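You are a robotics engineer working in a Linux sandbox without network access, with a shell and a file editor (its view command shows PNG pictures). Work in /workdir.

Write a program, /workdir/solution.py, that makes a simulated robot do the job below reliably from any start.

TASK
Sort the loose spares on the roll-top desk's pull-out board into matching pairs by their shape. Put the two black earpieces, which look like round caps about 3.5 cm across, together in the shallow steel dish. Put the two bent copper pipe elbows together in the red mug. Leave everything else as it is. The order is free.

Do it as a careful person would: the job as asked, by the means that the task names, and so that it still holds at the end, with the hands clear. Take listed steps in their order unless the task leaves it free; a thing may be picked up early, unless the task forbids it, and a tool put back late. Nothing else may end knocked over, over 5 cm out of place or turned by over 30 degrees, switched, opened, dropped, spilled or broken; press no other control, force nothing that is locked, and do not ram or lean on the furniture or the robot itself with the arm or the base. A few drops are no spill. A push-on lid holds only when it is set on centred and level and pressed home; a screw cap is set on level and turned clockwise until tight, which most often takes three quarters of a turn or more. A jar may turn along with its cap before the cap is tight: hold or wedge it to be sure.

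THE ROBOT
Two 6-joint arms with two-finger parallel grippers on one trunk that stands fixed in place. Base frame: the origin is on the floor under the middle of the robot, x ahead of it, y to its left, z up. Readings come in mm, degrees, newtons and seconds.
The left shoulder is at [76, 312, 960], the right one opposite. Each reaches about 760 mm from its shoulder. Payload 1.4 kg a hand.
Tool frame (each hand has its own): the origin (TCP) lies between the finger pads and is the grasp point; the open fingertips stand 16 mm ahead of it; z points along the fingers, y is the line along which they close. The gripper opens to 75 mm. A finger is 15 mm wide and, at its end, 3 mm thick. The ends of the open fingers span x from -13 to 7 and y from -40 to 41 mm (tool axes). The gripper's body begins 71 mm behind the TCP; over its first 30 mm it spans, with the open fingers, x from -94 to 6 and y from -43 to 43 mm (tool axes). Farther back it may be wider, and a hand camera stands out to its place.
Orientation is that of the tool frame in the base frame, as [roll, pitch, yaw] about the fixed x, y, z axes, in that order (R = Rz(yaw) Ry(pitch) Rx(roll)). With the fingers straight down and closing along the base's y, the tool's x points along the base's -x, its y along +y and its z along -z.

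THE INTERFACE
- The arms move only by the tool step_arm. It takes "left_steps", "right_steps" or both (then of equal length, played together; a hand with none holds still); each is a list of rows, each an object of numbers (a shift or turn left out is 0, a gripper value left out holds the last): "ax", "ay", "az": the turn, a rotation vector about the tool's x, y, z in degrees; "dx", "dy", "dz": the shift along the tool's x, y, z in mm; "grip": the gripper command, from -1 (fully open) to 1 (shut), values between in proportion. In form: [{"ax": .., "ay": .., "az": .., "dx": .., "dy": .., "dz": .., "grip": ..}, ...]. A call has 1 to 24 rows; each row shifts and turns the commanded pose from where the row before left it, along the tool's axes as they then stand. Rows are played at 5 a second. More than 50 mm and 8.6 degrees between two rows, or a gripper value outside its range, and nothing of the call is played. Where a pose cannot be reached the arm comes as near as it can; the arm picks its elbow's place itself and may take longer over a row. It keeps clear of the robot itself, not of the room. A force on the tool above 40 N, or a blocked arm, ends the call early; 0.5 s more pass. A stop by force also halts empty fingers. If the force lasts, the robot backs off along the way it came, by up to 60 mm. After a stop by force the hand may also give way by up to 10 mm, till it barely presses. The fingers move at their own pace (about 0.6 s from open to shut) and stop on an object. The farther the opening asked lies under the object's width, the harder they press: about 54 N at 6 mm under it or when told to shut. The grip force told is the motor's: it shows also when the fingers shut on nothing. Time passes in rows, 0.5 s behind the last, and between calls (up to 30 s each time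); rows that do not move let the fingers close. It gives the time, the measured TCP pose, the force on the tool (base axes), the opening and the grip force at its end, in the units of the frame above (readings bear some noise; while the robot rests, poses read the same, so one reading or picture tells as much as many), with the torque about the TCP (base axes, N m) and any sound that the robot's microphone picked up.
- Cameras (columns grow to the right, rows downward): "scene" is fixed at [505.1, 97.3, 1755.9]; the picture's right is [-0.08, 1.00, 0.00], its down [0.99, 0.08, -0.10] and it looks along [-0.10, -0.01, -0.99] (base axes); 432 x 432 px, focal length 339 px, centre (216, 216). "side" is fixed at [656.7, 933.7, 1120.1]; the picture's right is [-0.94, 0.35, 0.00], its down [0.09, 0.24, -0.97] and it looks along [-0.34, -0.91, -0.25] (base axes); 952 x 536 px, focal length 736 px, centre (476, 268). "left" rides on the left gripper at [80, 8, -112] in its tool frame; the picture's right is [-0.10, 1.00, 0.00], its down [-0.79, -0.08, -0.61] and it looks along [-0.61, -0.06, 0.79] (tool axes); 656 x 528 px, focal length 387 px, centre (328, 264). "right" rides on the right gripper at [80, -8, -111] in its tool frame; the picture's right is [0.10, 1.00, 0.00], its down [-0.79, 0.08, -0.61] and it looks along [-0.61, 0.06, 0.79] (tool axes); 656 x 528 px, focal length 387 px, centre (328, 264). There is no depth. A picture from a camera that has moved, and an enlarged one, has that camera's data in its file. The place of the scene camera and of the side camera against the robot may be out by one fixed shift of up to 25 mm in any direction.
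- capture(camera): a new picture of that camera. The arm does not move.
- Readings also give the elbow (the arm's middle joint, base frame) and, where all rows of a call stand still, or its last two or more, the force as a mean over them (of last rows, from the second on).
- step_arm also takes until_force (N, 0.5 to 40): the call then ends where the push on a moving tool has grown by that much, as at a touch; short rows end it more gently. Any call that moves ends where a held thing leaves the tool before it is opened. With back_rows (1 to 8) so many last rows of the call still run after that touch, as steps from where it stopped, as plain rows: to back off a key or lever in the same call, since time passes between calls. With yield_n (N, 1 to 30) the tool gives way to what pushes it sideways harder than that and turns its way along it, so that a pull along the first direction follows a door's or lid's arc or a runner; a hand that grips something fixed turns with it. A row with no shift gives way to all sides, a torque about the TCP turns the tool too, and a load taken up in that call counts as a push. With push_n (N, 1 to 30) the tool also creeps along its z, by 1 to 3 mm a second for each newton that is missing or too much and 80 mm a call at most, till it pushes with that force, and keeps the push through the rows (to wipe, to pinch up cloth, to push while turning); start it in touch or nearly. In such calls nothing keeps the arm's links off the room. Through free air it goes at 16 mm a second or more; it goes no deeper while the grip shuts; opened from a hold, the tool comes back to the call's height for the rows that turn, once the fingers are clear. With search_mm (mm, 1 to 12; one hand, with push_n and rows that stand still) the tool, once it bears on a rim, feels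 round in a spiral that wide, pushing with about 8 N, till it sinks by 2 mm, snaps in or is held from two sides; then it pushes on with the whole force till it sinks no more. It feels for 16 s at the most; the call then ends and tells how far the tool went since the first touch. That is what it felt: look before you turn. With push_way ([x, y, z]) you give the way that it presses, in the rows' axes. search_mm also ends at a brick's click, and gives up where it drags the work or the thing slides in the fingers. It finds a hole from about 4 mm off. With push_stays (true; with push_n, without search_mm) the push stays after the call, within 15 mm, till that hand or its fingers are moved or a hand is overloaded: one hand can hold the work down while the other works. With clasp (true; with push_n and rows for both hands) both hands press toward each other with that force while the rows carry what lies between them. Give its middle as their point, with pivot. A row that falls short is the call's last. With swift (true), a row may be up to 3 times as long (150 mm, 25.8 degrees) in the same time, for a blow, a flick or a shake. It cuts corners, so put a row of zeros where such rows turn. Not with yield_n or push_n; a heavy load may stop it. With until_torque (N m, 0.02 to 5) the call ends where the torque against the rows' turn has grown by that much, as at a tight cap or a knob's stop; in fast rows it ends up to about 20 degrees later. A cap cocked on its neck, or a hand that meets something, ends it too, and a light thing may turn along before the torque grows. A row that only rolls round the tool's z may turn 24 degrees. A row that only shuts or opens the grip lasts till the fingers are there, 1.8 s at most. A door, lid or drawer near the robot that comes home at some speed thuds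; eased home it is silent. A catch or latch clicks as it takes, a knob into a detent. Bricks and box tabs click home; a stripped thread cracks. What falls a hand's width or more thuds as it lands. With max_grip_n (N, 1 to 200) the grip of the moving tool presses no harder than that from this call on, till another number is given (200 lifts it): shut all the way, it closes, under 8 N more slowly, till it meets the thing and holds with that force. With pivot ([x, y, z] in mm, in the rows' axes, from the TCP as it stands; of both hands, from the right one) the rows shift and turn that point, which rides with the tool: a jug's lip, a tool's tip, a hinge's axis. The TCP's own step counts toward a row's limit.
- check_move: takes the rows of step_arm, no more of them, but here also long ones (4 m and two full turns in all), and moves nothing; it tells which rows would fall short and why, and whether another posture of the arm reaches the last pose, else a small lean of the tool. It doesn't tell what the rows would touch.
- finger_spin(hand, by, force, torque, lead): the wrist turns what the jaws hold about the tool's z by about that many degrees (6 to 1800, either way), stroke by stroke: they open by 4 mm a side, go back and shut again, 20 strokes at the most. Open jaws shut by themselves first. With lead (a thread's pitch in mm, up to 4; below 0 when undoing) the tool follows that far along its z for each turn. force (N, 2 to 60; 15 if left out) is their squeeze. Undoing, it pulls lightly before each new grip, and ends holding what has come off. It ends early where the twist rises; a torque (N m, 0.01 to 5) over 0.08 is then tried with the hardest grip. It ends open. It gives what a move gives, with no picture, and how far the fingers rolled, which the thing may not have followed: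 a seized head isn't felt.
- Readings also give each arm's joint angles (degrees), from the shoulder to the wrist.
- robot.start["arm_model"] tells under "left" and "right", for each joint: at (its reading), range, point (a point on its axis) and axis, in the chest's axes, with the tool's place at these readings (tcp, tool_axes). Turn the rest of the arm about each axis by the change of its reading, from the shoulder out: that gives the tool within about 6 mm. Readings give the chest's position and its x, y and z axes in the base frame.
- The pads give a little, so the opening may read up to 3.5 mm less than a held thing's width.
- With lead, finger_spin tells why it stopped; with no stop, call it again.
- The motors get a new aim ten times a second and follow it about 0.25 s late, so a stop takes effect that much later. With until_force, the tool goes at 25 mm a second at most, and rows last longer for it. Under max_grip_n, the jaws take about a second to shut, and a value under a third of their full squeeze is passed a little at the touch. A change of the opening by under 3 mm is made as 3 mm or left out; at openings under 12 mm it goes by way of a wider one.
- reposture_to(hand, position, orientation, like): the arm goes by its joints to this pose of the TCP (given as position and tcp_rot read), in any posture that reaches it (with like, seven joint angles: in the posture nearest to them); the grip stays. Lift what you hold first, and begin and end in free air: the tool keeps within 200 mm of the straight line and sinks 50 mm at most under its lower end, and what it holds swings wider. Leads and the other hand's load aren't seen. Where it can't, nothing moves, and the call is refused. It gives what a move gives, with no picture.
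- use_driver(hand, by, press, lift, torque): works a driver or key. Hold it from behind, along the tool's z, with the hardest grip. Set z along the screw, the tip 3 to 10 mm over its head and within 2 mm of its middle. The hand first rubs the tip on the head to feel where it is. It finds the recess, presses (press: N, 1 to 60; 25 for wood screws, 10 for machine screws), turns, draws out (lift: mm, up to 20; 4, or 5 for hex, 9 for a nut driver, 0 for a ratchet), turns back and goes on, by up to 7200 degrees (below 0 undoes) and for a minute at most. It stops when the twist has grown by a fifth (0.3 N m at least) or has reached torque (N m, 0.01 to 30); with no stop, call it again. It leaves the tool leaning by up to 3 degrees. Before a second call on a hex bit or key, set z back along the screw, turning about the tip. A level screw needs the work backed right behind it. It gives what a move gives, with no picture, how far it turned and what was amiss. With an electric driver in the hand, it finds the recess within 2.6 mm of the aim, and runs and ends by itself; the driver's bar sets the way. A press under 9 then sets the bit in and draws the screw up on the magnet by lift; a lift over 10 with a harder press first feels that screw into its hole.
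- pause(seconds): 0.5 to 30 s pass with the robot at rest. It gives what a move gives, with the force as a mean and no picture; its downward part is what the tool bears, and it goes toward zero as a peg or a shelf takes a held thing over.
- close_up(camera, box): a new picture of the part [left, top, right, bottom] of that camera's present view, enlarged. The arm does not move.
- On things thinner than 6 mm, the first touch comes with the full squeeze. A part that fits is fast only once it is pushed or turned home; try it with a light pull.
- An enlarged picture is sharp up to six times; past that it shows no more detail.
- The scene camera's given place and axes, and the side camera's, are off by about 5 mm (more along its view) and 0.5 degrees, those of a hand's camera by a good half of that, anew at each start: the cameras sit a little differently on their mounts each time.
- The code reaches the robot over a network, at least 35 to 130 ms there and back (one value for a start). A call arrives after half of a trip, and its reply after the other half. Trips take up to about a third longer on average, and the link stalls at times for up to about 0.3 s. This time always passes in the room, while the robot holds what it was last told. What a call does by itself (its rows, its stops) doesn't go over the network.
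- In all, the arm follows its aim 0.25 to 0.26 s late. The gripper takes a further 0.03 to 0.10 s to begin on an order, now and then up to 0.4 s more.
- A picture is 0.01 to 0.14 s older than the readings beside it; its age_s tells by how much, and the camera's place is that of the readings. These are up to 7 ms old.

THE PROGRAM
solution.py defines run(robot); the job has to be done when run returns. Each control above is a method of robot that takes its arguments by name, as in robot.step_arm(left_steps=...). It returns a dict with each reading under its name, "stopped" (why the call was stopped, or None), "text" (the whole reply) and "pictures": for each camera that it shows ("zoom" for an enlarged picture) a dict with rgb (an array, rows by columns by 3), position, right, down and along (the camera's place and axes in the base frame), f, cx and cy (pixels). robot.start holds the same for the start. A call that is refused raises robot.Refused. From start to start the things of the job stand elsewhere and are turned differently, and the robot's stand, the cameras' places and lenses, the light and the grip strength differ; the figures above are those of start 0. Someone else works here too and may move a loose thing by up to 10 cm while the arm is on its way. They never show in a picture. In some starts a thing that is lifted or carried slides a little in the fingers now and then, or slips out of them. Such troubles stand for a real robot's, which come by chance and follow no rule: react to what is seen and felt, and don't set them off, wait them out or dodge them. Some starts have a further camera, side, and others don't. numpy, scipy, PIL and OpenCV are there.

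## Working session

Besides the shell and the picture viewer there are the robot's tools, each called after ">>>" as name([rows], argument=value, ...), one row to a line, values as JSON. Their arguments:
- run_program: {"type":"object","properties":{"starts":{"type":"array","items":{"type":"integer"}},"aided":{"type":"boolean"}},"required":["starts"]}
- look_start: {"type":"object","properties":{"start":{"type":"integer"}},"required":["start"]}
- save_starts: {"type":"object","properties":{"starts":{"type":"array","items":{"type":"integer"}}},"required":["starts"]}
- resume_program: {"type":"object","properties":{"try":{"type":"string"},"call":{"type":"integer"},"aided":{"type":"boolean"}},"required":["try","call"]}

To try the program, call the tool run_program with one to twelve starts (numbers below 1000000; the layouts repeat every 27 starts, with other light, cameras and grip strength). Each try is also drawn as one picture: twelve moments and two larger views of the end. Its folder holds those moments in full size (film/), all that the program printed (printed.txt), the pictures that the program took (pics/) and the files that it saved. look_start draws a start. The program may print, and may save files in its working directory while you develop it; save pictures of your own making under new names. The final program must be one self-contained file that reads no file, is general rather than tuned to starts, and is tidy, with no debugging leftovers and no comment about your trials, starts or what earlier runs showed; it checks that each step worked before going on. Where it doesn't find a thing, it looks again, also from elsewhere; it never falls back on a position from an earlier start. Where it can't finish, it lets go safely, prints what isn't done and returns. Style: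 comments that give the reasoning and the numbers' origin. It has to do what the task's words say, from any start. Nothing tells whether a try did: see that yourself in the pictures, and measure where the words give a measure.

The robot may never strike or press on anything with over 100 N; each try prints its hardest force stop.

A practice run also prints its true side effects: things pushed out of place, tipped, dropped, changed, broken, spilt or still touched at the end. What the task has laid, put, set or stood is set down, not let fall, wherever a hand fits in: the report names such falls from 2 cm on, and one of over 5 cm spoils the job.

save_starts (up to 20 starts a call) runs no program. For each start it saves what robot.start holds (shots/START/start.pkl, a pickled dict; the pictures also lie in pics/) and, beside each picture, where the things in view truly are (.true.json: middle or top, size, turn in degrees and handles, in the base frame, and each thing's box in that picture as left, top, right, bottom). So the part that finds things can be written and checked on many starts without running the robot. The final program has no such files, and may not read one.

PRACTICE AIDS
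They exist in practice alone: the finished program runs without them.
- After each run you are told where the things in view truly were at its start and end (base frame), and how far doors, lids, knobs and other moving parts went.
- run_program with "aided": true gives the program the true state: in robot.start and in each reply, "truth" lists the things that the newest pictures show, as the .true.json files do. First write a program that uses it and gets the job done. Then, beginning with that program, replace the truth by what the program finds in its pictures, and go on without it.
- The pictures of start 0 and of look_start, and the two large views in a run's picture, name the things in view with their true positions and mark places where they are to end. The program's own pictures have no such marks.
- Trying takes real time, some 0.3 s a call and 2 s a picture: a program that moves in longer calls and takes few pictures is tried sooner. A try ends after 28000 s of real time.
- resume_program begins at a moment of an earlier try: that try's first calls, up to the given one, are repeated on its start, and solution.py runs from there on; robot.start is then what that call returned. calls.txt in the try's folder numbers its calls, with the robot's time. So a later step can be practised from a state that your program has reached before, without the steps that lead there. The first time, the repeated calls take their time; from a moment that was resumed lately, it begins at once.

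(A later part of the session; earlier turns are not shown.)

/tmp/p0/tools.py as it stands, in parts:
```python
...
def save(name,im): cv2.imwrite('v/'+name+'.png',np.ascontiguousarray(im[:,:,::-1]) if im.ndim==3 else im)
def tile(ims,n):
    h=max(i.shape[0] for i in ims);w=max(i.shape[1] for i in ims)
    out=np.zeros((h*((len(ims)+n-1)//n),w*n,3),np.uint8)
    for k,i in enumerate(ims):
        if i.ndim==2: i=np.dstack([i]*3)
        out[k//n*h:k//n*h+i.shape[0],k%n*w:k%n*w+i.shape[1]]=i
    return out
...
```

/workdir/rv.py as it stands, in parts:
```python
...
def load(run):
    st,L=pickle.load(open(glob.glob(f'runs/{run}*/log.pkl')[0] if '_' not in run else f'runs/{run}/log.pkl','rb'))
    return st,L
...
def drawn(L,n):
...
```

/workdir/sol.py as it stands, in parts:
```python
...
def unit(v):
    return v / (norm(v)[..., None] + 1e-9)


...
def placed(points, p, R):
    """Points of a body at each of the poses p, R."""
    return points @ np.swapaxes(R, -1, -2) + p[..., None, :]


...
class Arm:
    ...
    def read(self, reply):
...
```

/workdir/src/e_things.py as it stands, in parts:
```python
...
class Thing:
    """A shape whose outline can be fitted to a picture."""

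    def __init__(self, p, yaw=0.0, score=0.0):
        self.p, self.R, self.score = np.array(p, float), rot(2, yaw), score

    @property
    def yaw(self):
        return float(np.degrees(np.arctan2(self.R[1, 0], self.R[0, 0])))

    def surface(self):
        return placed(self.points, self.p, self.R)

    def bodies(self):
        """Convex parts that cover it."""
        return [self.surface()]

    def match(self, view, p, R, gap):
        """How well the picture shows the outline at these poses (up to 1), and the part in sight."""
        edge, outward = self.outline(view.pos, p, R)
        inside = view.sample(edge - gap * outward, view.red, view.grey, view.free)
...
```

```bash
cd /workdir && cat src/i_control.py src/j_job.py dev.py rv.py plan0.py mk.sh build.py
```

```text
# ---------------------------------------------------------------- moving an arm

class Interrupted(Exception):
    """A step did not go as planned; the board has to be surveyed anew."""


class Fingers(Thing):
    """The outline of the fingers' ends as the hand camera sees it; p and R are the tool's."""

    # For the finger on the +y side with its pad at y = 0: a point, and the way out of the finger.
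    EDGE = np.array([(6.9, y, z, 0.3, 0.9, 0.3) for y, z in ((11.1, -23.2), (8.8, -17.3), (6.6, -11.4), (5.5, -5.4),
                                                             (4.5, 0.5), (3.5, 6.5), (2.6, 11.5))]
                    + [(5.7, 1.2, 15.3, 0.75, 0, 0.65)]
                    + [(*point, 0, -1, 0) for point in ((1.8, 0.3, 16.6), (-4.2, 0.1, 15.6), (-9.2, 0.1, 11.6),
                                                        (-15.2, 0.4, 6.6), (-23.2, 0.8, -1.4), (-33.2, 1.6, -11.4))])

    def __init__(self, p, R, opening):
        self.p, self.R, self.opening = p, R, opening

    def outline(self, eye, p, R):
        one = self.EDGE + (0, self.opening / 2, 0, 0, 0, 0)
        both = np.concatenate([one, one * (1, -1, 1, 1, -1, 1)])
        return placed(both[:, :3], p, R), placed(both[:, 3:], 0 * p, R)

    @staticmethod
    def contrast(red, grey):
        return np.abs(red) / 0.2 + np.abs(grey) / 0.5

    def shift_in(self, view):
        """How far the picture shows the fingers from where they should be, in the tool frame."""
        def score(x, gap):
            return self.match(view, self.p + x @ self.R.T, self.R[None], gap)[0] - 0.001 * norm(x) ** 2

        coarse = combinations(*[np.arange(-8, 8.1, 1.6)] * 3)
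        return climb(lambda x: score(x, 0.7), coarse[np.argmax(score(coarse, 1.5))], (0.8, 0.8, 0.8), 3)


class Arm:
    """One arm, moved in true poses: those that the hand has in the scene camera's frame.

    The true pose is that of the readings with an offset on each joint, shifted as a whole.
    A Kalman filter learns these errors from the hand pictures. Its state, with the spread
    at the start: shift, joint offsets, play of the base joint, turn of the hand camera.
    """

    SPREAD = np.array([14, 14, 14, 0.6, 0.8, 0.8, 2.5, 2, 2.5, 0.06, 0.4, 0.4, 0.4])
    DRIFT = np.array([0.8, 0.8, 0.8, 0.04, 0.05, 0.05, 0.1, 0.1, 0.1, 0, 0, 0, 0])  # from one picture to the next
    PLAY = 0.15
    # Degrees by which each joint stops short of its command, and how much that varies, as measured.
    FRICTION = np.array([0.2, 0.65, 0.35, 0.3, 0.3, 0.3])
    SCATTER = np.array([0.06, 0.15, 0.25, 0.25, 0.12, 0.15])
    WEIGHTS = np.array([1, 1, 1, 0.6, 0.6, 0.6])  # a degree moves the far end of a held thing by 0.6 mm

    def __init__(self, robot, hand):
        self.robot, self.hand, self.shape = robot, hand, HandShape(hand, 5.0)
        self.errors, self.covariance = self.PLAY * np.eye(13)[9], np.diag(self.SPREAD ** 2)
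        self.q, self.play, self.load = None, 0.0, None
        self.read(robot.start)
        self.command, self.sag = self.q, np.zeros(6)
        p, R = forward(hand, self.q)
        camera = View(robot.start["pictures"][hand])
        self.camera_p, self.camera_R = (camera.pos - p) @ R, R.T @ camera.R
        self.finger_shifts, self.located = [], False

    def read(self, reply):
        R = Rotation.from_euler("xyz", reply[self.hand + "_tcp_rot"], degrees=True).as_matrix()
        q = inverse(self.hand, np.array(reply[self.hand + "_position"]), R)
        if np.isnan(q).any():
            q = np.delete(reply[self.hand + "_joint angles"], 2)
        if self.q is not None:
            self.play = np.clip(self.play + (q[0] - self.q[0]) / self.PLAY, -1, 1)
        self.q, self.opening = q, reply[self.hand + "_width"]

    def offsets(self):
        return self.errors[3:9] - self.errors[9] * self.play * np.eye(6)[0]

    def pose(self, q=None):
        p, R = forward(self.hand, (self.q if q is None else q) + self.offsets())
        return p + self.errors[:3], R

    def joints(self, p, R):
        return inverse(self.hand, p - self.errors[:3], R) - self.offsets()

    def jacobian(self, q):
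        """The tool's shift and turn for a degree of each joint."""
        p, R = forward(self.hand, q[..., None, :] + 0.01 * np.eye(7, 6, -1))
        change = R[..., 1:, :, :] @ np.swapaxes(R[..., :1, :, :], -1, -2)
        spin = np.degrees(change[..., (2, 0, 1), (1, 2, 0)])
        return np.swapaxes(np.concatenate([p[..., 1:, :] - p[..., :1, :], spin], -1), -1, -2) / 0.01

    # -------- looking

    def look(self, chart):
        """Takes a hand picture, corrects the errors by it, and returns it with its true pose."""
        view = View(self.robot.capture(camera=self.hand)["pictures"][self.hand])
        p, R = self.pose()
        view.pos, view.R = p + R @ self.camera_p, R @ self.camera_R
        if not self.load and len(self.finger_shifts) < 4:
            # The camera sits some millimetres off its given place; the fingers in its picture tell by how much.
            shift, score = Fingers(p, R, self.opening).shift_in(view)
            if score > 0.7:
                self.finger_shifts.append(shift)
        self.place_camera(view)
        view = hiding(view, *[placed(hull, p, R) for hull in hand_hulls(self.opening)])
        room_only = hiding(view, placed(self.load.surface(), p, R)) if self.load else copy.copy(view)
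        room_only.free = shrunk(room_only.free > 0.5, 20 if self.load else 8).astype(np.float32)

        J = self.jacobian(self.q + self.offsets())
        A = np.column_stack([np.eye(6, 3), J, -self.play * J[:, 0], np.vstack([0 * R, R])])
        self.covariance += np.diag(self.DRIFT ** 2)
        expected = A @ self.covariance @ A.T + np.diag([0.4, 0.4, 0.4, 0.15, 0.15, 0.15]) ** 2
        score, x, weight = chart.register(room_only, p, expected)
        self.registered = score > (0.28 if self.located else 0.45)
        if self.registered:
            gain = self.covariance @ A.T
            self.errors += gain @ np.linalg.solve(expected, x)
            self.covariance -= gain @ weight @ np.linalg.solve(expected @ weight + np.eye(6), gain.T)
            self.located = True
            self.place_camera(view)
        return view

    def place_camera(self, view):
        p, R = self.pose()
        R = R @ turn(self.errors[10:])
        shift = np.median(self.finger_shifts, 0) if self.finger_shifts else 0
        view.pos, view.R = p + R @ (self.camera_p - shift), R @ self.camera_R

    # -------- moving

    def call(self, rows, **options):
        for first in range(0, len(rows), 24):
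            reply = self.robot.step_arm(**{self.hand + "_steps": rows[first:first + 24]}, **options)
            self.read(reply)
            if reply["stopped"]:
                self.command = self.q + self.sag
                raise Interrupted(reply["stopped"])

    def send(self, commands, pace):
        """Commands these joint angles in turn, easing in and out, by pace mm and 7 degrees a row at most."""
        commands = np.vstack([self.command, np.clip(commands, JOINT_LOW - (0, 0, 3, 0, 0, 0), JOINT_HIGH)])
        p, R = forward(self.hand, commands)
        spin = norm(turn_of(R[1:] @ np.swapaxes(R[:-1], 1, 2)))
        progress = np.cumsum([0, *np.maximum(norm(np.diff(p, axis=0)) / pace, spin / 7) + 1e-6])
        count = int(progress[-1] + min(progress[-1], 2)) + 1
        speed = np.minimum(np.minimum(np.arange(count) + 1, count - np.arange(count)), 3)
        marks = np.cumsum([0, *speed]) / speed.sum() * progress[-1]
        p, R = forward(self.hand, np.column_stack([np.interp(marks, progress, angles) for angles in commands.T]))
        back = np.swapaxes(R[:-1], 1, 2)
        steps = np.column_stack([apply(back, np.diff(p, axis=0)), turn_of(back @ R[1:])])
        self.command = commands[-1]
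        self.call([dict(zip(("dx", "dy", "dz", "ax", "ay", "az"), step)) for step in steps.tolist()])

    def slack(self):
        """How far each joint's command leads it."""
        return self.command - self.sag - self.q

    def follow(self, path, pace):
        """Moves through the joint angles of the path, each joint led by as much as its friction."""
        lead, leads = self.slack(), []
        for step in np.diff(np.vstack([self.q, path]), axis=0):
            lead = np.clip(lead + 6 * step, -self.FRICTION, self.FRICTION)
            leads.append(lead)
        self.send(path + self.sag + leads, pace)

    def error(self, p, R):
        """The shift and turn that would bring the hand to the pose, weighted to count alike."""
        own_p, own_R = self.pose()
        return np.concatenate([p - own_p, turn_of(R @ own_R.T)]) * self.WEIGHTS

    def nudge(self, p, R):
        """A small correction, by those joints that do more good than their stick and slip does harm."""
        J, error, slack = self.jacobian(self.q) * self.WEIGHTS[:, None], self.error(p, R), self.slack()
        used = combinations(*[(0, 1)] * 6)
        columns = J.T * used[..., None]
        steps = np.linalg.solve(columns @ np.swapaxes(columns, 1, 2) + 0.2 * np.eye(6), columns @ error[:, None])[..., 0]
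        scatter = used * self.SCATTER * norm(J.T) * np.where(steps * slack < 0, 1.5, 1)
        step = steps[np.argmin(norm(steps @ J.T - error) ** 2 + norm(scatter) ** 2)]
        # The upper bound keeps the hand from leaning on what blocks it by more than a few newtons.
        lead = np.sign(step) * np.clip(np.sign(step) * slack, 0.8 * self.FRICTION, self.FRICTION + 0.6)
        self.send(np.where(step != 0, self.q + step + self.sag + lead, self.command), 20)

    def straight(self, p, R, within, pace=10):
        """Goes to the pose in a straight line, nudges until within mm of it, and tells what is left."""
        own_p, own_R = self.pose()
        t = np.linspace(0, 1, 7)[1:, None]
        path = self.joints(own_p + (p - own_p) * t, turn(turn_of(R @ own_R.T) * t) @ own_R)
        path = path[joint_margin(path) > -5]
        if len(path) and norm(p - own_p) > 8:
            self.follow(path, pace)
        for _ in range(5):
            if norm(self.error(p, R)) > within:
                self.nudge(p, R)
        return float(norm(self.error(p, R)))

    def travel(self, scene, goal):
        self.follow(plan_way(scene, self, goal), 16 if self.load else 30)
        self.sag = np.clip(self.sag + 0.4 * (goal - self.q), -2, 2)

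    def park(self, scene):
        """Beside the trunk, where the hand is clear of the desk and out of the scene camera's way."""
        q = inverse(self.hand, np.array([230, 330 * SIDE[self.hand], 1020.0]), FINGERS_DOWN)
        if np.abs(q - self.q).max() > 4:
            self.travel(scene, q)

    def open_to(self, opening):
        self.call([{"grip": float(1 - 2 * min(opening, FULL_OPENING) / FULL_OPENING)}])

    def shut(self, force):
        self.call([{"grip": 1.0}] * 2, max_grip_n=force)


# ---------------------------------------------------------------- the job

class Job:
    def __init__(self, robot):
        self.robot = robot
        self.arms = [Arm(robot, hand) for hand in SIDE]
        self.board = self.scene = self.chart = None
        self.dropped_in = 0  # elbows let go in the mug, where the scene camera may not see them
        self.doubted = []    # places where a hand picture missed a thing

    def survey(self):
        for arm in self.arms:
            arm.park(self.scene)
        if self.board is None:
            self.mat, _ = find_mat(View(self.robot.capture(camera="scene")["pictures"]["scene"]))
        top = look_from_above(self.robot, self.mat)
        board = self.board = self.board or Board(top, self.mat)
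        finder = Finder(board, top, board.mat_red, board.mat_grey)
        dish, mug = finder.dish(), finder.mug()
        self.scene = Scene(board, dish, mug, finder.elbows(dish, mug), finder.earpieces(dish, mug), [])
        self.scene.clutter = finder.clutter(self.scene.things())
        self.chart = Chart(board, top, [body for thing in self.scene.things() for body in thing.bodies()])

    def is_sorted(self, spare):
        container = self.scene.container_of(spare)
        return container and container.off_axis(spare.middle) < container.sighted_radius

    def locate(self, arm):
        """Two good pictures of the board, from well above, pin down the arm's errors."""
        board, good = self.board, 0
        for x, y in ((110, 130), (150, 30), (60, 60), (190, 120), (130, -60)):
            lookout = plan_lookout(self.scene, arm, board.point((x, board.width / 2 + y * SIDE[arm.hand], 0)))
            if lookout.cost < TOO_COSTLY:
                arm.travel(self.scene, arm.joints(lookout.p, lookout.R))
                arm.look(self.chart)
                good += arm.registered
                if good == 2:
                    return
        if not good:
            raise Interrupted(f"the {arm.hand} hand's camera did not recognise the board")

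    def choose(self, spares):
        """The spare and the arm with the cheapest grasp and release."""
        options = sorted(((plan_grasp(self.scene, arm, spare), spare, arm) for spare in spares for arm in self.arms),
                         key=lambda option: option[0].cost)
        best, least = options[0], np.inf
        for grasp, spare, arm in options:
            if grasp.cost < least - 1:
                release = plan_release(self.scene.without(spare), arm, carried(spare, grasp), grasp.width)
                if grasp.cost + release.cost / 2 < least:
                    best, least = (grasp, spare, arm), grasp.cost + release.cost / 2
        return best

    def seen_again(self, view, thing):
        """The thing as the hand picture has it. Raises if it is no longer where the survey saw it."""
        view = hiding(view, *[body for other in (self.scene.dish, self.scene.mug) if other and other is not thing
                              and norm(other.p - view.pos) < norm(thing.p - view.pos) for body in other.bodies()])
        seen = thing.match(view, thing.p[None], thing.R[None], 2.5)[1][0]
        found = thing.settled(view, np.diag([1.5, 1.5, 1.0]), UP * 4, thing.middle)
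        note("check", thing.name, float(seen), found.score, found.p - thing.p, found.yaw - thing.yaw)
        # If a survey has found it in the same place after a doubt, the hand picture is to blame.
        if seen < 0.3 or any(norm(thing.p - place) < 3 for place in self.doubted):
            return thing
        if found.score < 0.45:
            self.doubted.append(thing.p)
            raise Interrupted(f"the {thing.name} is not where it was")
        return found

    def take(self, arm, spare, grasp):
        hover = grasp.p + grasp.away
        arm.open_to(grasp.opening)
        arm.travel(self.scene, arm.joints(hover, grasp.R))
        self.seen_again(arm.look(self.chart), spare)
        try:
            note("mid", arm.straight(grasp.p + 0.5 * grasp.away, grasp.R, within=2.5))
            self.seen_again(arm.look(self.chart), spare)
            # Aimed to just touch the floor, which stops the soft arm more exactly than its joints do.
            miss = arm.straight(grasp.p - FLOOR_GAP * UP, grasp.R, within=2.5, pace=6)
            self.seen_again(arm.look(self.chart), spare)
            note("miss", miss, arm.pose()[0] - grasp.p)
            if miss > 7:
                raise Interrupted("the fingers met something")
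            arm.shut(spare.grip_force)
            note("width", arm.opening, grasp.width)
            if abs(arm.opening - grasp.width) > 11:
                raise Interrupted(f"the {spare.name} was missed")
        except Interrupted:
            arm.open_to(grasp.opening)
            arm.straight(hover, grasp.R, within=12)
            raise
        arm.load = carried(spare, grasp, arm.pose())
        self.scene = self.scene.without(spare)
        arm.straight(hover, grasp.R, within=12)

    def look_at_load(self, arm):
        """Takes a hand picture and follows the load in it, which may have slid between the pads."""
        if arm.opening < 10:
            raise Interrupted(f"the {arm.load.name} slipped out")
        view, (p, R) = arm.look(self.chart), arm.pose()
        own = copy.copy(view)
        own.pos, own.R = (view.pos - p) @ R, R.T @ view.R
        found = arm.load.settled(own, np.array([(4, 0, 0), (0, 0, 4.0)]), np.array([0, 15, 0]), np.array([0, 0, 8]))
        note("load", arm.opening, found.score, found.middle - arm.load.middle, turn_of(found.R @ arm.load.R.T))
        if found.score > 0.45:
            arm.load = found
        return hiding(view, placed(arm.load.surface(), p, R))

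    def deliver(self, arm):
        container = self.scene.container_of(arm.load)
        self.look_at_load(arm)
        release = plan_release(self.scene, arm, arm.load, arm.opening)
        note("release", release.cost, release.x)
        hover = release.p + release.away
        arm.travel(self.scene, arm.joints(hover, release.R))
        try:
            self.seen_again(self.look_at_load(arm), container)
        except Interrupted as e:
            note("IGNORED", e)
            if arm.opening < 10:
                raise
        note("mid", arm.straight(release.p + 0.8 * release.away, release.R, within=2.5))
        self.look_at_load(arm)
        miss = arm.straight(release.p, release.R, within=3, pace=7)
        note("miss", miss, arm.pose()[0] - release.p)
        arm.open_to(release.opening)
        self.dropped_in += isinstance(arm.load, Elbow)
        arm.load = None
        arm.straight(hover, release.R, within=12)
        arm.look(self.chart)

    def work(self):
        for _ in range(10):
            self.survey()
            loose = [spare for spare in self.scene.spares if not self.is_sorted(spare)]
            note("survey", *[f"{t.name[:7]} {t.p.round()} {t.score:.2f}" for t in self.scene.things() if t not in self.scene.clutter], len(self.scene.clutter))
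            if not loose:
                return
            elbows = [spare for spare in loose if isinstance(spare, Elbow)]
            try:
                grasp, spare, arm = self.choose(elbows[:1] or loose)
                if not arm.located:
                    self.locate(arm)
                    grasp = plan_grasp(self.scene, arm, spare)
                note("grasp", spare.name, arm.hand, grasp.cost, grasp.margin, grasp.x)
                self.take(arm, spare, grasp)
                self.deliver(arm)
            except Interrupted as reason:
                print("Starting over:", reason)
                note("OVER", reason)
                for arm in self.arms:
                    arm.load = None


def run(robot):
    Job(robot).work()


# ---- development wrapper
import pickle,time,traceback
np.set_printoptions(precision=1,suppress=True,linewidth=200)
_LOG=[];_N=[0];_T0=time.time();_F=[None]
def note(*a):
    if _F[0] is None: _F[0]=open('notes.txt','w')
    print('[%d]'%_N[0],*[('%.2f'%x if isinstance(x,float) else x) for x in a],file=_F[0],flush=True)
class _Robot:
    def __init__(s,r): s.r=r; s.start=r.start; s.Refused=r.Refused
    def __getattr__(s,n):
        def f(**kw):
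            _N[0]+=1
            r=getattr(s.r,n)(**kw)
            keep={k:v for k,v in r.items() if k!='pictures'}
            keep['pictures']={k:{**v,'rgb':cv2.imencode('.png',v['rgb'])[1]} for k,v in r.get('pictures',{}).items()}
            _LOG.append((n,kw,keep))
            if r.get('stopped'): note('STOPPED',r['stopped'],'|',r['text'][:300])
            return r
        return f
_reg=Chart.register
def _register(s,view,pivot,cov):
    r=_reg(s,view,pivot,cov); note('  reg',r[0],r[1],'sd',np.sqrt(np.diag(cov))); return r
Chart.register=_register
_look=Arm.look
def _look2(s,chart):
    v=_look(s,chart); _LOG.append(('look',dict(n=_N[0],hand=s.hand,pos=v.pos,R=v.R,pose=s.pose(),opening=s.opening,load=s.load and (s.load.name,s.load.p,s.load.R)),None)); return v
Arm.look=_look2
_nud=Arm.nudge
def _nud2(s,p,R):
    a=s.error(p,R);c=s.command;q=s.q;_nud(s,p,R); _LOG.append(('nudge',dict(n=_N[0],hand=s.hand,before=a,after=s.error(p,R),dc=s.command-c,dq=s.q-q,slack=s.slack(),q=s.q),None))
Arm.nudge=_nud2
_fol=Arm.follow
def _fol2(s,path,pace):
    try: _fol(s,path,pace)
    finally: _LOG.append(('follow',dict(n=_N[0],hand=s.hand,goal=path[-1],q=s.q,command=s.command,err=s.pose()[0]-s.pose(path[-1])[0]),None))
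Arm.follow=_fol2
_run=run
def run(robot):
    try: _run(_Robot(robot))
    except Exception: note(traceback.format_exc()); raise
    finally:
        note('END wall %.0f cpu %.0f'%(time.time()-_T0,time.process_time()))
        pickle.dump((robot.start,_LOG),open('log.pkl','wb'))
_sur=Job.survey
def _sur2(s,*a,**k):
    r=_sur(s,*a,**k); _LOG.append(('scene',dict(n=_N[0],things=[(type(t).__name__,dict(vars(t))) for t in s.scene.things()],board=dict(vars(s.board))),None)); return r
Job.survey=_sur2
"""python3 rv.py RUN call call ... : hand pictures with the model drawn in"""
from tools import *
import sol as S,sys
from sol import *
def load(run):
    st,L=pickle.load(open(glob.glob(f'runs/{run}*/log.pkl')[0] if '_' not in run else f'runs/{run}/log.pkl','rb'))
    return st,L
def dec(p): return {**p,'rgb':cv2.imdecode(p['rgb'],1)}
def calls(L): return [None]+[e for e in L if e[2] is not None]
def mk(name,d):
    c=getattr(S,name);t=c.__new__(c);t.__dict__.update(d);return t
def scene_at(L,n):
    sc=[e[1] for e in L if e[0]=='scene' and e[1]['n']<=n]
    if sc: return [mk(*t) for t in sc[-1]['things']],mk('Board',sc[-1]['board'])
    C=calls(L); k=max(i for i in range(1,n+1) if C[i][0]=='close_up')
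    Z=[View(dec(list(C[i][2]['pictures'].values())[0])) for i in range(k-6,k+1)]
    m,c=find_mat(Z[0]); top=joined(Z,m+(-20,-10,0)); b=Board(top,m)
    F=Finder(b,top,b.mat_red,b.mat_grey); d=F.dish(); g=F.mug(); T=[d,g]+F.elbows(d,g)+F.earpieces(d,g)
    return T+F.clutter(T),b
def view_at(L,n):
    k=[e[1] for e in L if e[0]=='look' and e[1]['n']==n][0]
    v=View(dec(calls(L)[n][2]['pictures'][k['hand']])); v.pos,v.R=k['pos'],k['R']
    return hiding(v,*[placed(h,*k['pose']) for h in hand_hulls(k['opening'])]),k
def dots(im,v,P,c=(0,255,255)):
    for u in v.project(P):
        if np.all(np.abs(u)<3000): cv2.circle(im,(int(round(u[0]*8)),int(round(u[1]*8))),9,c,-1,cv2.LINE_AA,3)
def drawn(L,n):
    v,k=view_at(L,n); im=(255*(v.rgb/255.)**0.8).astype(np.uint8).copy(); T,b=scene_at(L,n); p,R=k['pose']
    for t in T:
        if isinstance(t,Clutter): dots(im,v,t.surface(),(255,0,255))
        else: dots(im,v,t.outline(v.pos,t.p[None],t.R[None])[0][0])
    dots(im,v,Fingers(p,R,k['opening']).outline(None,p[None],R[None])[0][0],(255,255,0))
    if k['load']:
        t=(Elbow if 'elbow' in k['load'][0] else Earpiece)(p+R@k['load'][1]);t.R=R@k['load'][2]
        dots(im,v,t.outline(v.pos,t.p[None],t.R[None])[0][0],(0,255,0))
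    cv2.putText(im,str(n),(5,25),0,0.9,(255,255,0),2)
    return im[:470,30:630]
if __name__=='__main__':
    st,L=load(sys.argv[1]); save('a',tile([drawn(L,int(n)) for n in sys.argv[2:]],3))
from tools import *
from sol import *
import sys,time
np.set_printoptions(precision=0)
class TB(Board):
    def __init__(s,D):
        s.corner=np.array([D[0]-123,D[1]-219,735.]);s.R=np.eye(3);s.width=455;s.z=735;s.mat_z=738;s.mat=np.array([D[0]+45,D[1]+23,738.])
def scene_of(s):
    T=truth(s);D=np.array(T['steel parts dish'][0]['centre']);b=TB(D)
    d=Dish((D[0],D[1],780));m=T['mug'][0];c=np.array(m['centre'])-19*rot(2,m['yaw'])[:,0]+[-1,-3,0]
    g=Mug((c[0],c[1],831),m['yaw'])
    el=[Elbow(np.array(t['centre'])-rot(2,t['yaw']+90)@[10.5,10.5,0],t['yaw']+90) for t in T['copper elbow']]
    el.sort(key=lambda e:e.p[1])
    ea=[Earpiece((D[0]+x,D[1]+y,750.5),30) for x,y in((110,95),(121,138))]
    cl=[Clutter(placed(combinations((-a,a),(-w,w),(0,)),np.array([D[0]+x,D[1]+y,744]),rot(2,yaw))) for x,y,a,w,yaw in((138,28,11,45,0),(35,135,25,13,-25),(113,224,60,14,-50))]
    return Scene(b,d,g,el,ea,cl)
if __name__=='__main__':
  for s in map(int,sys.argv[1:]):
    sc=scene_of(s);print('start',s,sc.dish.p[:2]-[525,32])
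    for t in list(sc.spares):
        for h in(('left','right') if isinstance(t,Elbow) or sc.dish.p[1]<0 else('left',)):
            t0=time.time();g=plan_grasp(sc,h,t)
            if g.cost>1000: continue
            keep=sc.spares;sc.spares=[x for x in keep if x is not t]
            r=plan_release(sc,h,carried(t,g.p,g.R),g.width);sc.spares=keep
            print(' ',t.name[:3],t.p[:2],h[0],'G %.1f'%g.cost,'hold',int(g.x[0]),g.x[2:5],'m %.1f'%g.margin,'sp %.0f'%g.x[-1],'| R %.1f'%r.cost,r.x[1:6],'%.1fs'%(time.time()-t0))
cd /workdir && python3 build.py && cat sol.py dev.py > solution.py && python3 -c "import solution"
import glob,sys
src=''.join(open(f).read() for f in sorted(glob.glob('/workdir/src/*.py')))
open('/workdir/sol.py','w').write(src.rstrip()+'\n')
```

```bash
cd /workdir && python3 - <<'E'
import re
s=open('src/e_things.py').read()
s=s.replace('''    @property
    def middle(self):
        return self.p

    def outline(self, eye, p, R):
        sight = unit(p - eye)''','''    def outline(self, eye, p, R):
        sight = unit(p - eye)''')
s=s.replace('''    def surface(self):
        return placed(self.points, self.p, self.R)
''','''    @property
    def middle(self):
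        return self.p

    def surface(self):
        return placed(self.points, self.p, self.R)
''')
open('src/e_things.py','w').write(s)
E
sh mk.sh; for s in 7 9 26 20; do echo == $s; grep -v '^  File\|^    \|Traceback' runs/009_start$s/notes.txt | cut -c1-170 | head -48; done
```

```text
== 7
[10] survey steel d [578.  33. 793.] 0.98 red mug [ 548. -113.  844.] 1.00 copper  [ 698. -124.  757.] 0.85 copper  [516. 242. 757.] 0.85 earpiec [689. 128. 763.] 0.95 ea
[12]   reg 0.63 [ 0.7  0.6 14.5 -1.  -1.1 -1.6] sd [16.4 16.6 16.8  2.5  2.6  2.4]
[14]   reg 0.67 [-0.3 -0.2 -0.4 -0.1  0.1  0. ] sd [1.5 1.2 1.3 0.3 0.3 0.2]
[14] grasp copper elbow right 10.83 6.60 [  2.3  -0.8  30.9   0.3 -44.2  -2.6   6.1   0.6  24. ]
[18]   reg 0.68 [-0.7 -0.3 -1.1 -0.2  0.6 -0.4] sd [1.8 2.6 1.6 0.4 0.7 0.6]
[18] check copper elbow 1.00 0.67 [-0.7 -0.4 -0.3] -2.20
[20] mid 1.60
[21]   reg 0.64 [-0.1  0.1 -1.1 -0.   0.1  0. ] sd [1.2 1.4 1.2 0.2 0.3 0.3]
[21] check copper elbow 1.00 0.61 [-0.5  0.2 -0.3] -6.00
[23]   reg 0.59 [ 0.4  0.1  1.   0.1 -0.   0.1] sd [1.1 1.2 1.2 0.2 0.2 0.2]
[23] check copper elbow 0.89 0.46 [-1.   0.3 -0.1] -4.20
[23] miss 1.79 [-0.5 -1.2  0.3]
[24] width 38.60 27.00
[27] OVER the copper elbow was missed
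[36] survey steel d [579.  33. 793.] 0.98 red mug [ 548. -113.  844.] 0.99 copper  [516. 242. 757.] 0.87 copper  [ 698. -129.  757.] 0.82 earpiec [700. 171. 763.] 0.94 ea
[38]   reg 0.69 [ 4.2  0.8 15.4  2.3  0.5 -0.1] sd [16.7 16.3 16.5  2.3  2.7  2.4]
[40]   reg 0.67 [-0.5  0.3 -1.6  0.3  0.2 -0. ] sd [1.5 1.2 1.3 0.3 0.3 0.2]
[40] grasp copper elbow left 0.02 7.33 [ 1.6  0.4  1.3 -0.   2.9 -0.3  2.   0.2 23.9]
[43]   reg 0.50 [ 2.1  0.6  1.6  0.  -0.2 -0.2] sd [2.1 1.7 1.5 0.3 0.3 0.3]
[43] check copper elbow 1.00 0.88 [ 0.1 -0.4 -0.3] 0.40
[48] mid 1.17
[49]   reg 0.51 [-0.   0.1 -0.7  0.  -0.1 -0. ] sd [1.2 1.1 1.2 0.2 0.3 0.2]
[49] check copper elbow 1.00 0.89 [-0.2 -0.3 -0.4] 0.80
[51]   reg 0.53 [ 0.7 -0.5  0.  -0.1 -0.3  0. ] sd [1.2 1.1 1.2 0.3 0.3 0.2]
[51] check copper elbow 0.97 0.80 [-0.2 -0.7 -0.5] 0.80
[51] miss 1.76 [0.7 0.4 0.1]
[52] width 17.20 18.00
[54]   reg 0.65 [-0.5  0.1 -0.5  0.1  0.1 -0.1] sd [1.2 1.3 1.1 0.3 0.3 0.2]
[54] load 17.20 0.90 [-0.8  0.   2.1] [ 0.   1.5 -0. ]
[54] release 1.52 [-38.4   8.2 -40.7  -0.2  -2.9  22.2   0.1]
[57]   reg 0.65 [-2.8  0.5 -1.6  0.3  0.8 -0.2] sd [2.1 1.6 1.6 0.5 0.6 0.4]
[57] load 17.20 0.51 [ 0.4 -0.  -3.1] [ 0.  14.3 -0. ]
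AttributeError: 'Mug' object has no attribute 'middle'

[57] END wall 234 cpu 28
== 9
[10] survey steel d [575. 132. 798.] 0.98 red mug [537.  -6. 849.] 1.00 copper  [549. 335. 762.] 0.83 copper  [695. -40. 762.] 0.81 earpiec [685. 226. 769.] 0.95 earpiec 
[12]   reg 0.71 [ 1.1  2.7 14.7 -1.   1.7 -0.9] sd [16.9 15.9 16.4  2.2  2.9  2.4]
[14]   reg 0.70 [ 0.1  0.8 -0.6  0.2  0.2 -0.1] sd [1.6 1.2 1.2 0.3 0.3 0.2]
[14] grasp copper elbow left 0.00 7.47 [ 1.3  0.4 -0.   0.   0.5 -0.7  8.1  0.3 23.3]
[18]   reg 0.58 [ 1.  -2.9  1.  -0.5  0.8  0.2] sd [2.4 2.1 1.6 0.8 0.9 0.3]
[18] check copper elbow 1.00 0.02 [-0.4 -2.6 -0.6] 1.40
[18] OVER the copper elbow is not where it was
[26] survey steel d [575. 132. 798.] 0.98 red mug [537.  -6. 849.] 1.00 copper  [695. -40. 762.] 0.82 copper  [617. 329. 762.] 0.81 earpiec [698. 268. 769.] 0.97 earpiec 
[29]   reg 0.66 [ -2.3 -10.6  14.6   0.    0.2  -4.5] sd [16.1 16.8 17.   2.6  2.5  2.4]
[32]   reg 0.71 [ 0.1 -1.3 -0.3 -0.3 -0.1 -0. ] sd [1.5 1.9 2.  0.8 1.  0.3]
[32] grasp copper elbow right 3.52 6.67 [  2.8  -0.4   3.2   1.1 -50.1  -7.2   3.    0.7  20.6]
[36]   reg 0.63 [-0.5  0.4  0.2  0.   0.4  0.3] sd [1.9 1.9 1.3 0.4 0.3 0.4]
[36] check copper elbow 1.00 0.43 [ 0.3 -0.2 -0.5] -1.00
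[36] OVER the copper elbow is not where it was
[45] survey steel d [575. 132. 798.] 0.98 red mug [537.  -6. 849.] 1.00 copper  [695. -40. 762.] 0.82 copper  [615. 330. 762.] 0.80 earpiec [698. 268. 769.] 0.96 earpiec 
[45] grasp copper elbow right 3.52 6.70 [  2.1  -0.3   4.3  -1.  -50.3  -5.6   4.3   0.1  21.8]
[49]   reg 0.66 [-0.7 -0.8 -1.  -0.1  0.2  0.1] sd [1.2 1.2 1.2 0.2 0.3 0.3]
[49] check copper elbow 1.00 0.54 [ 0.7  0.8 -0. ] 3.00
[50] mid 1.57
[51]   reg 0.65 [ 0.1 -0.3  0.9  0.1  0.1  0. ] sd [1.1 1.2 1.2 0.2 0.2 0.2]
[51] check copper elbow 1.00 0.39 [0.5 0.4 0.1] 2.40
[57]   reg 0.52 [ 0.2  0.5  0.2 -0.1 -0.  -0. ] sd [1.2 1.4 1.2 0.2 0.2 0.3]
[57] check copper elbow 0.89 0.57 [-0.  -0.1 -0.5] 3.40
[57] miss 2.06 [0.9 1.1 0.5]
[58] width 38.40 27.00
[60] OVER the copper elbow was missed
[69] survey steel d [575. 132. 798.] 0.98 red mug [537.  -6. 849.] 1.00 copper  [615. 331. 762.] 0.81 copper  [696. -36. 762.] 0.79 earpiec [698. 268. 769.] 0.97 earpiec 
[69] grasp copper elbow left 0.38 6.62 [  0.3  -0.6   0.   -0.  -19.3  -0.3   8.    0.4  22.3]
[72]   reg 0.68 [-1.7 -0.5 -0.9  0.1 -0.1  0. ] sd [1.3 1.5 1.2 0.3 0.4 0.3]
[72] check copper elbow 1.00 0.78 [ 0.8 -1.3 -0.1] 2.60
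[73] mid 2.44
[74]   reg 0.66 [-1.1  0.5 -0.8  0.  -0.1  0.1] sd [1.1 1.1 1.2 0.2 0.3 0.2]
[74] check copper elbow 1.00 0.77 [ 1.  -1.5  0. ] 2.00
[76]   reg 0.62 [-0.7  0.  -0.2  0.  -0.1  0.1] sd [1.2 1.1 1.2 0.2 0.3 0.2]
[76] check copper elbow 0.97 0.68 [ 0.7 -1.5 -0. ] 2.60
[76] miss 1.46 [-1.4  0.2 -0.5]
[77] width 17.30 18.00
[79]   reg 0.68 [-1.5  0.1 -1.3 -0.  -0.   0. ] sd [1.2 1.1 1.2 0.2 0.3 0.2]
[79] load 17.30 0.77 [ 1.8 -0.  -4.2] [0.  4.5 0. ]
[79] release 3.82 [-51.  -11.5 -63.4  -0.8   1.9   9.9   0.1]
[82]   reg -1.00 [0. 0. 0. 0. 0. 0.] sd [2.5 1.5 1.7 0.2 0.3 0.2]
[82] load 17.30 0.60 [-6.1  0.   6.6] [ -0.  -10.5  -0. ]
AttributeError: 'Mug' object has no attribute 'middle'

[82] END wall 338 cpu 42
== 26
[10] survey steel d [628.  38. 797.] 0.96 red mug [ 559. -105.  848.] 0.99 copper  [ 763. -137.  761.] 0.82 copper  [621. 243. 761.] 0.72 earpiec [738. 132. 767.] 0.97 ea
[12]   reg 0.72 [ 4.2 -0.9  9.2 -2.   3.5  1.1] sd [16.4 16.6 17.1  2.4  2.6  2.4]
[14]   reg 0.73 [ 0.4 -0.3 -0.9 -0.1  0.   0.1] sd [1.5 1.2 1.2 0.3 0.3 0.2]
[14] grasp copper elbow right 1.30 6.87 [  1.2  -0.1   0.1   0.  -48.4  -6.8   2.9   0.2  20.2]
[17]   reg 0.65 [-3.3 -0.7  1.  -0.2 -0.5 -0.1] sd [1.9 2.9 1.6 0.4 0.7 0.6]
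[17] check copper elbow 1.00 0.56 [ 0.3  0.5 -0.5] 1.80
[23] mid 13.31
[24]   reg 0.17 [ 2.2 -1.5 -0.5 -0.1  0.2 -0.2] sd [1.2 1.5 1.2 0.2 0.3 0.3]
[24] check copper elbow 0.82 0.29 [ 2.1 -3.2  2.2] -5.00
[29] OVER the copper elbow is not where it was
[37] survey steel d [628.  38. 797.] 0.96 red mug [ 559. -105.  848.] 0.99 copper  [ 763. -136.  761.] 0.82 copper  [621. 242. 761.] 0.71 earpiec [738. 132. 767.] 0.97 ea
[37] grasp copper elbow right 1.39 6.89 [  1.8  -0.3   0.9  -0.1 -50.8  -7.8   2.5   0.2  21. ]
[40]   reg 0.63 [ 0.2  1.8  0.3 -0.   0.1 -0.1] sd [1.5 1.8 1.7 0.3 0.3 0.3]
[40] check copper elbow 1.00 0.54 [ 0.1  0.6 -0. ] 1.20
[43] mid 2.10
[44]   reg 0.56 [-1.  -0.2 -0.3 -0.   0.1 -0. ] sd [1.2 1.2 1.2 0.2 0.2 0.3]
[44] check copper elbow 0.96 0.52 [-0.3 -1.2  0.1] -4.80
[46]   reg 0.41 [-1.5 -0.1  0.8  0.1 -0.1 -0. ] sd [1.1 1.2 1.2 0.2 0.2 0.3]
[46] check copper elbow 0.77 0.63 [ 0.1 -0.2 -0. ] 0.80
[46] miss 2.12 [0.3 0.6 0.3]
[47] width 17.40 18.00
[50]   reg 0.61 [ 0.6 -0.2 -2.1 -0.1  0.1 -0.1] sd [1.2 1.5 1.2 0.2 0.2 0.3]
[50] load 17.30 0.58 [-2.   0.  -0.5] [ 0.  12.7  0. ]
[50] release 0.63 [108.1  -5.9  -4.1  -2.5   0.3  27.4   0.2]
[52]   reg 0.75 [-0.1 -2.1 -1.  -0.1 -0.1  0. ] sd [1.7 1.5 1.3 0.3 0.3 0.2]
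[52] load 17.30 0.64 [2.1 0.  0.4] [ -0.  -11.2  -0. ]
AttributeError: 'Mug' object has no attribute 'middle'

[52] END wall 202 cpu 22
== 20
[10] survey steel d [575. -23. 795.] 0.98 red mug [ 569. -179.  846.] 1.00 copper  [ 681. -195.  759.] 0.86 copper  [557. 178. 759.] 0.77 earpiec [684.  72. 766.] 0.95 ea
[12]   reg 0.66 [-1.  -3.4 14.7 -0.2  0.3  1.5] sd [16.6 16.3 16.5  2.4  2.7  2.4]
[14]   reg 0.68 [ 0.1 -0.2 -0.6 -0.3  0.2  0.1] sd [1.7 1.2 1.3 0.3 0.4 0.2]
[14] grasp copper elbow right 8.23 3.85 [  1.    0.6 -10.1 -13.  -47.7   0.2   7.5   0.6  19.1]
[17]   reg 0.57 [-0.6 -2.8  0.6 -0.1 -0.2 -0.2] sd [1.7 2.6 1.7 0.3 0.6 0.5]
[17] check copper elbow 1.00 0.84 [-0.2  0.5  0. ] -0.40
[23] mid 2.34
[24]   reg 0.42 [-0.4 -0.8 -1.   0.   0.1 -0.1] sd [1.2 1.5 1.3 0.2 0.3 0.3]
[24] check copper elbow 1.00 0.92 [-0.   0.3 -0. ] -0.20
[31]   reg 0.28 [ 1.1 -0.1  1.5 -0.  -0.1  0.1] sd [1.1 1.4 1.2 0.2 0.3 0.3]
[31] check copper elbow 0.94 0.86 [-1.5  0.6 -1. ] -0.80
[31] miss 4.52 [3.  1.5 1.2]
[32] width 17.50 18.00
[35]   reg 0.49 [-0.2  0.4  0.4 -0.1 -0.  -0. ] sd [1.5 1.7 1.6 0.2 0.3 0.3]
[35] load 17.50 0.43 [-1.5  0.   5.4] [  0.  -20.2  -0. ]
[35] release 3.92 [ 65.9  12.  -62.2  -0.8  -2.9   9.7   0.1]
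[37]   reg -1.00 [-0.  -0.1  0.  -0.  -0.   0. ] sd [1.6 1.4 1.4 0.2 0.3 0.3]
[37] load 17.50 0.55 [-6.1  0.  -2.9] [ -0.  -12.7   0. ]
AttributeError: 'Mug' object has no attribute 'middle'

[37] END wall 153 cpu 16
```

```bash
cd /workdir && python3 - <<'E'
from rv import *
ims=[]
for run,ns in (('009_start7',(21,23)),('009_start9',(36,57)),('009_start26',(17,24))):
    st,L=load(run)
    ims+=[drawn(L,n) for n in ns]
save('a',tile(ims,3))
E
```

```text
(no output)
```

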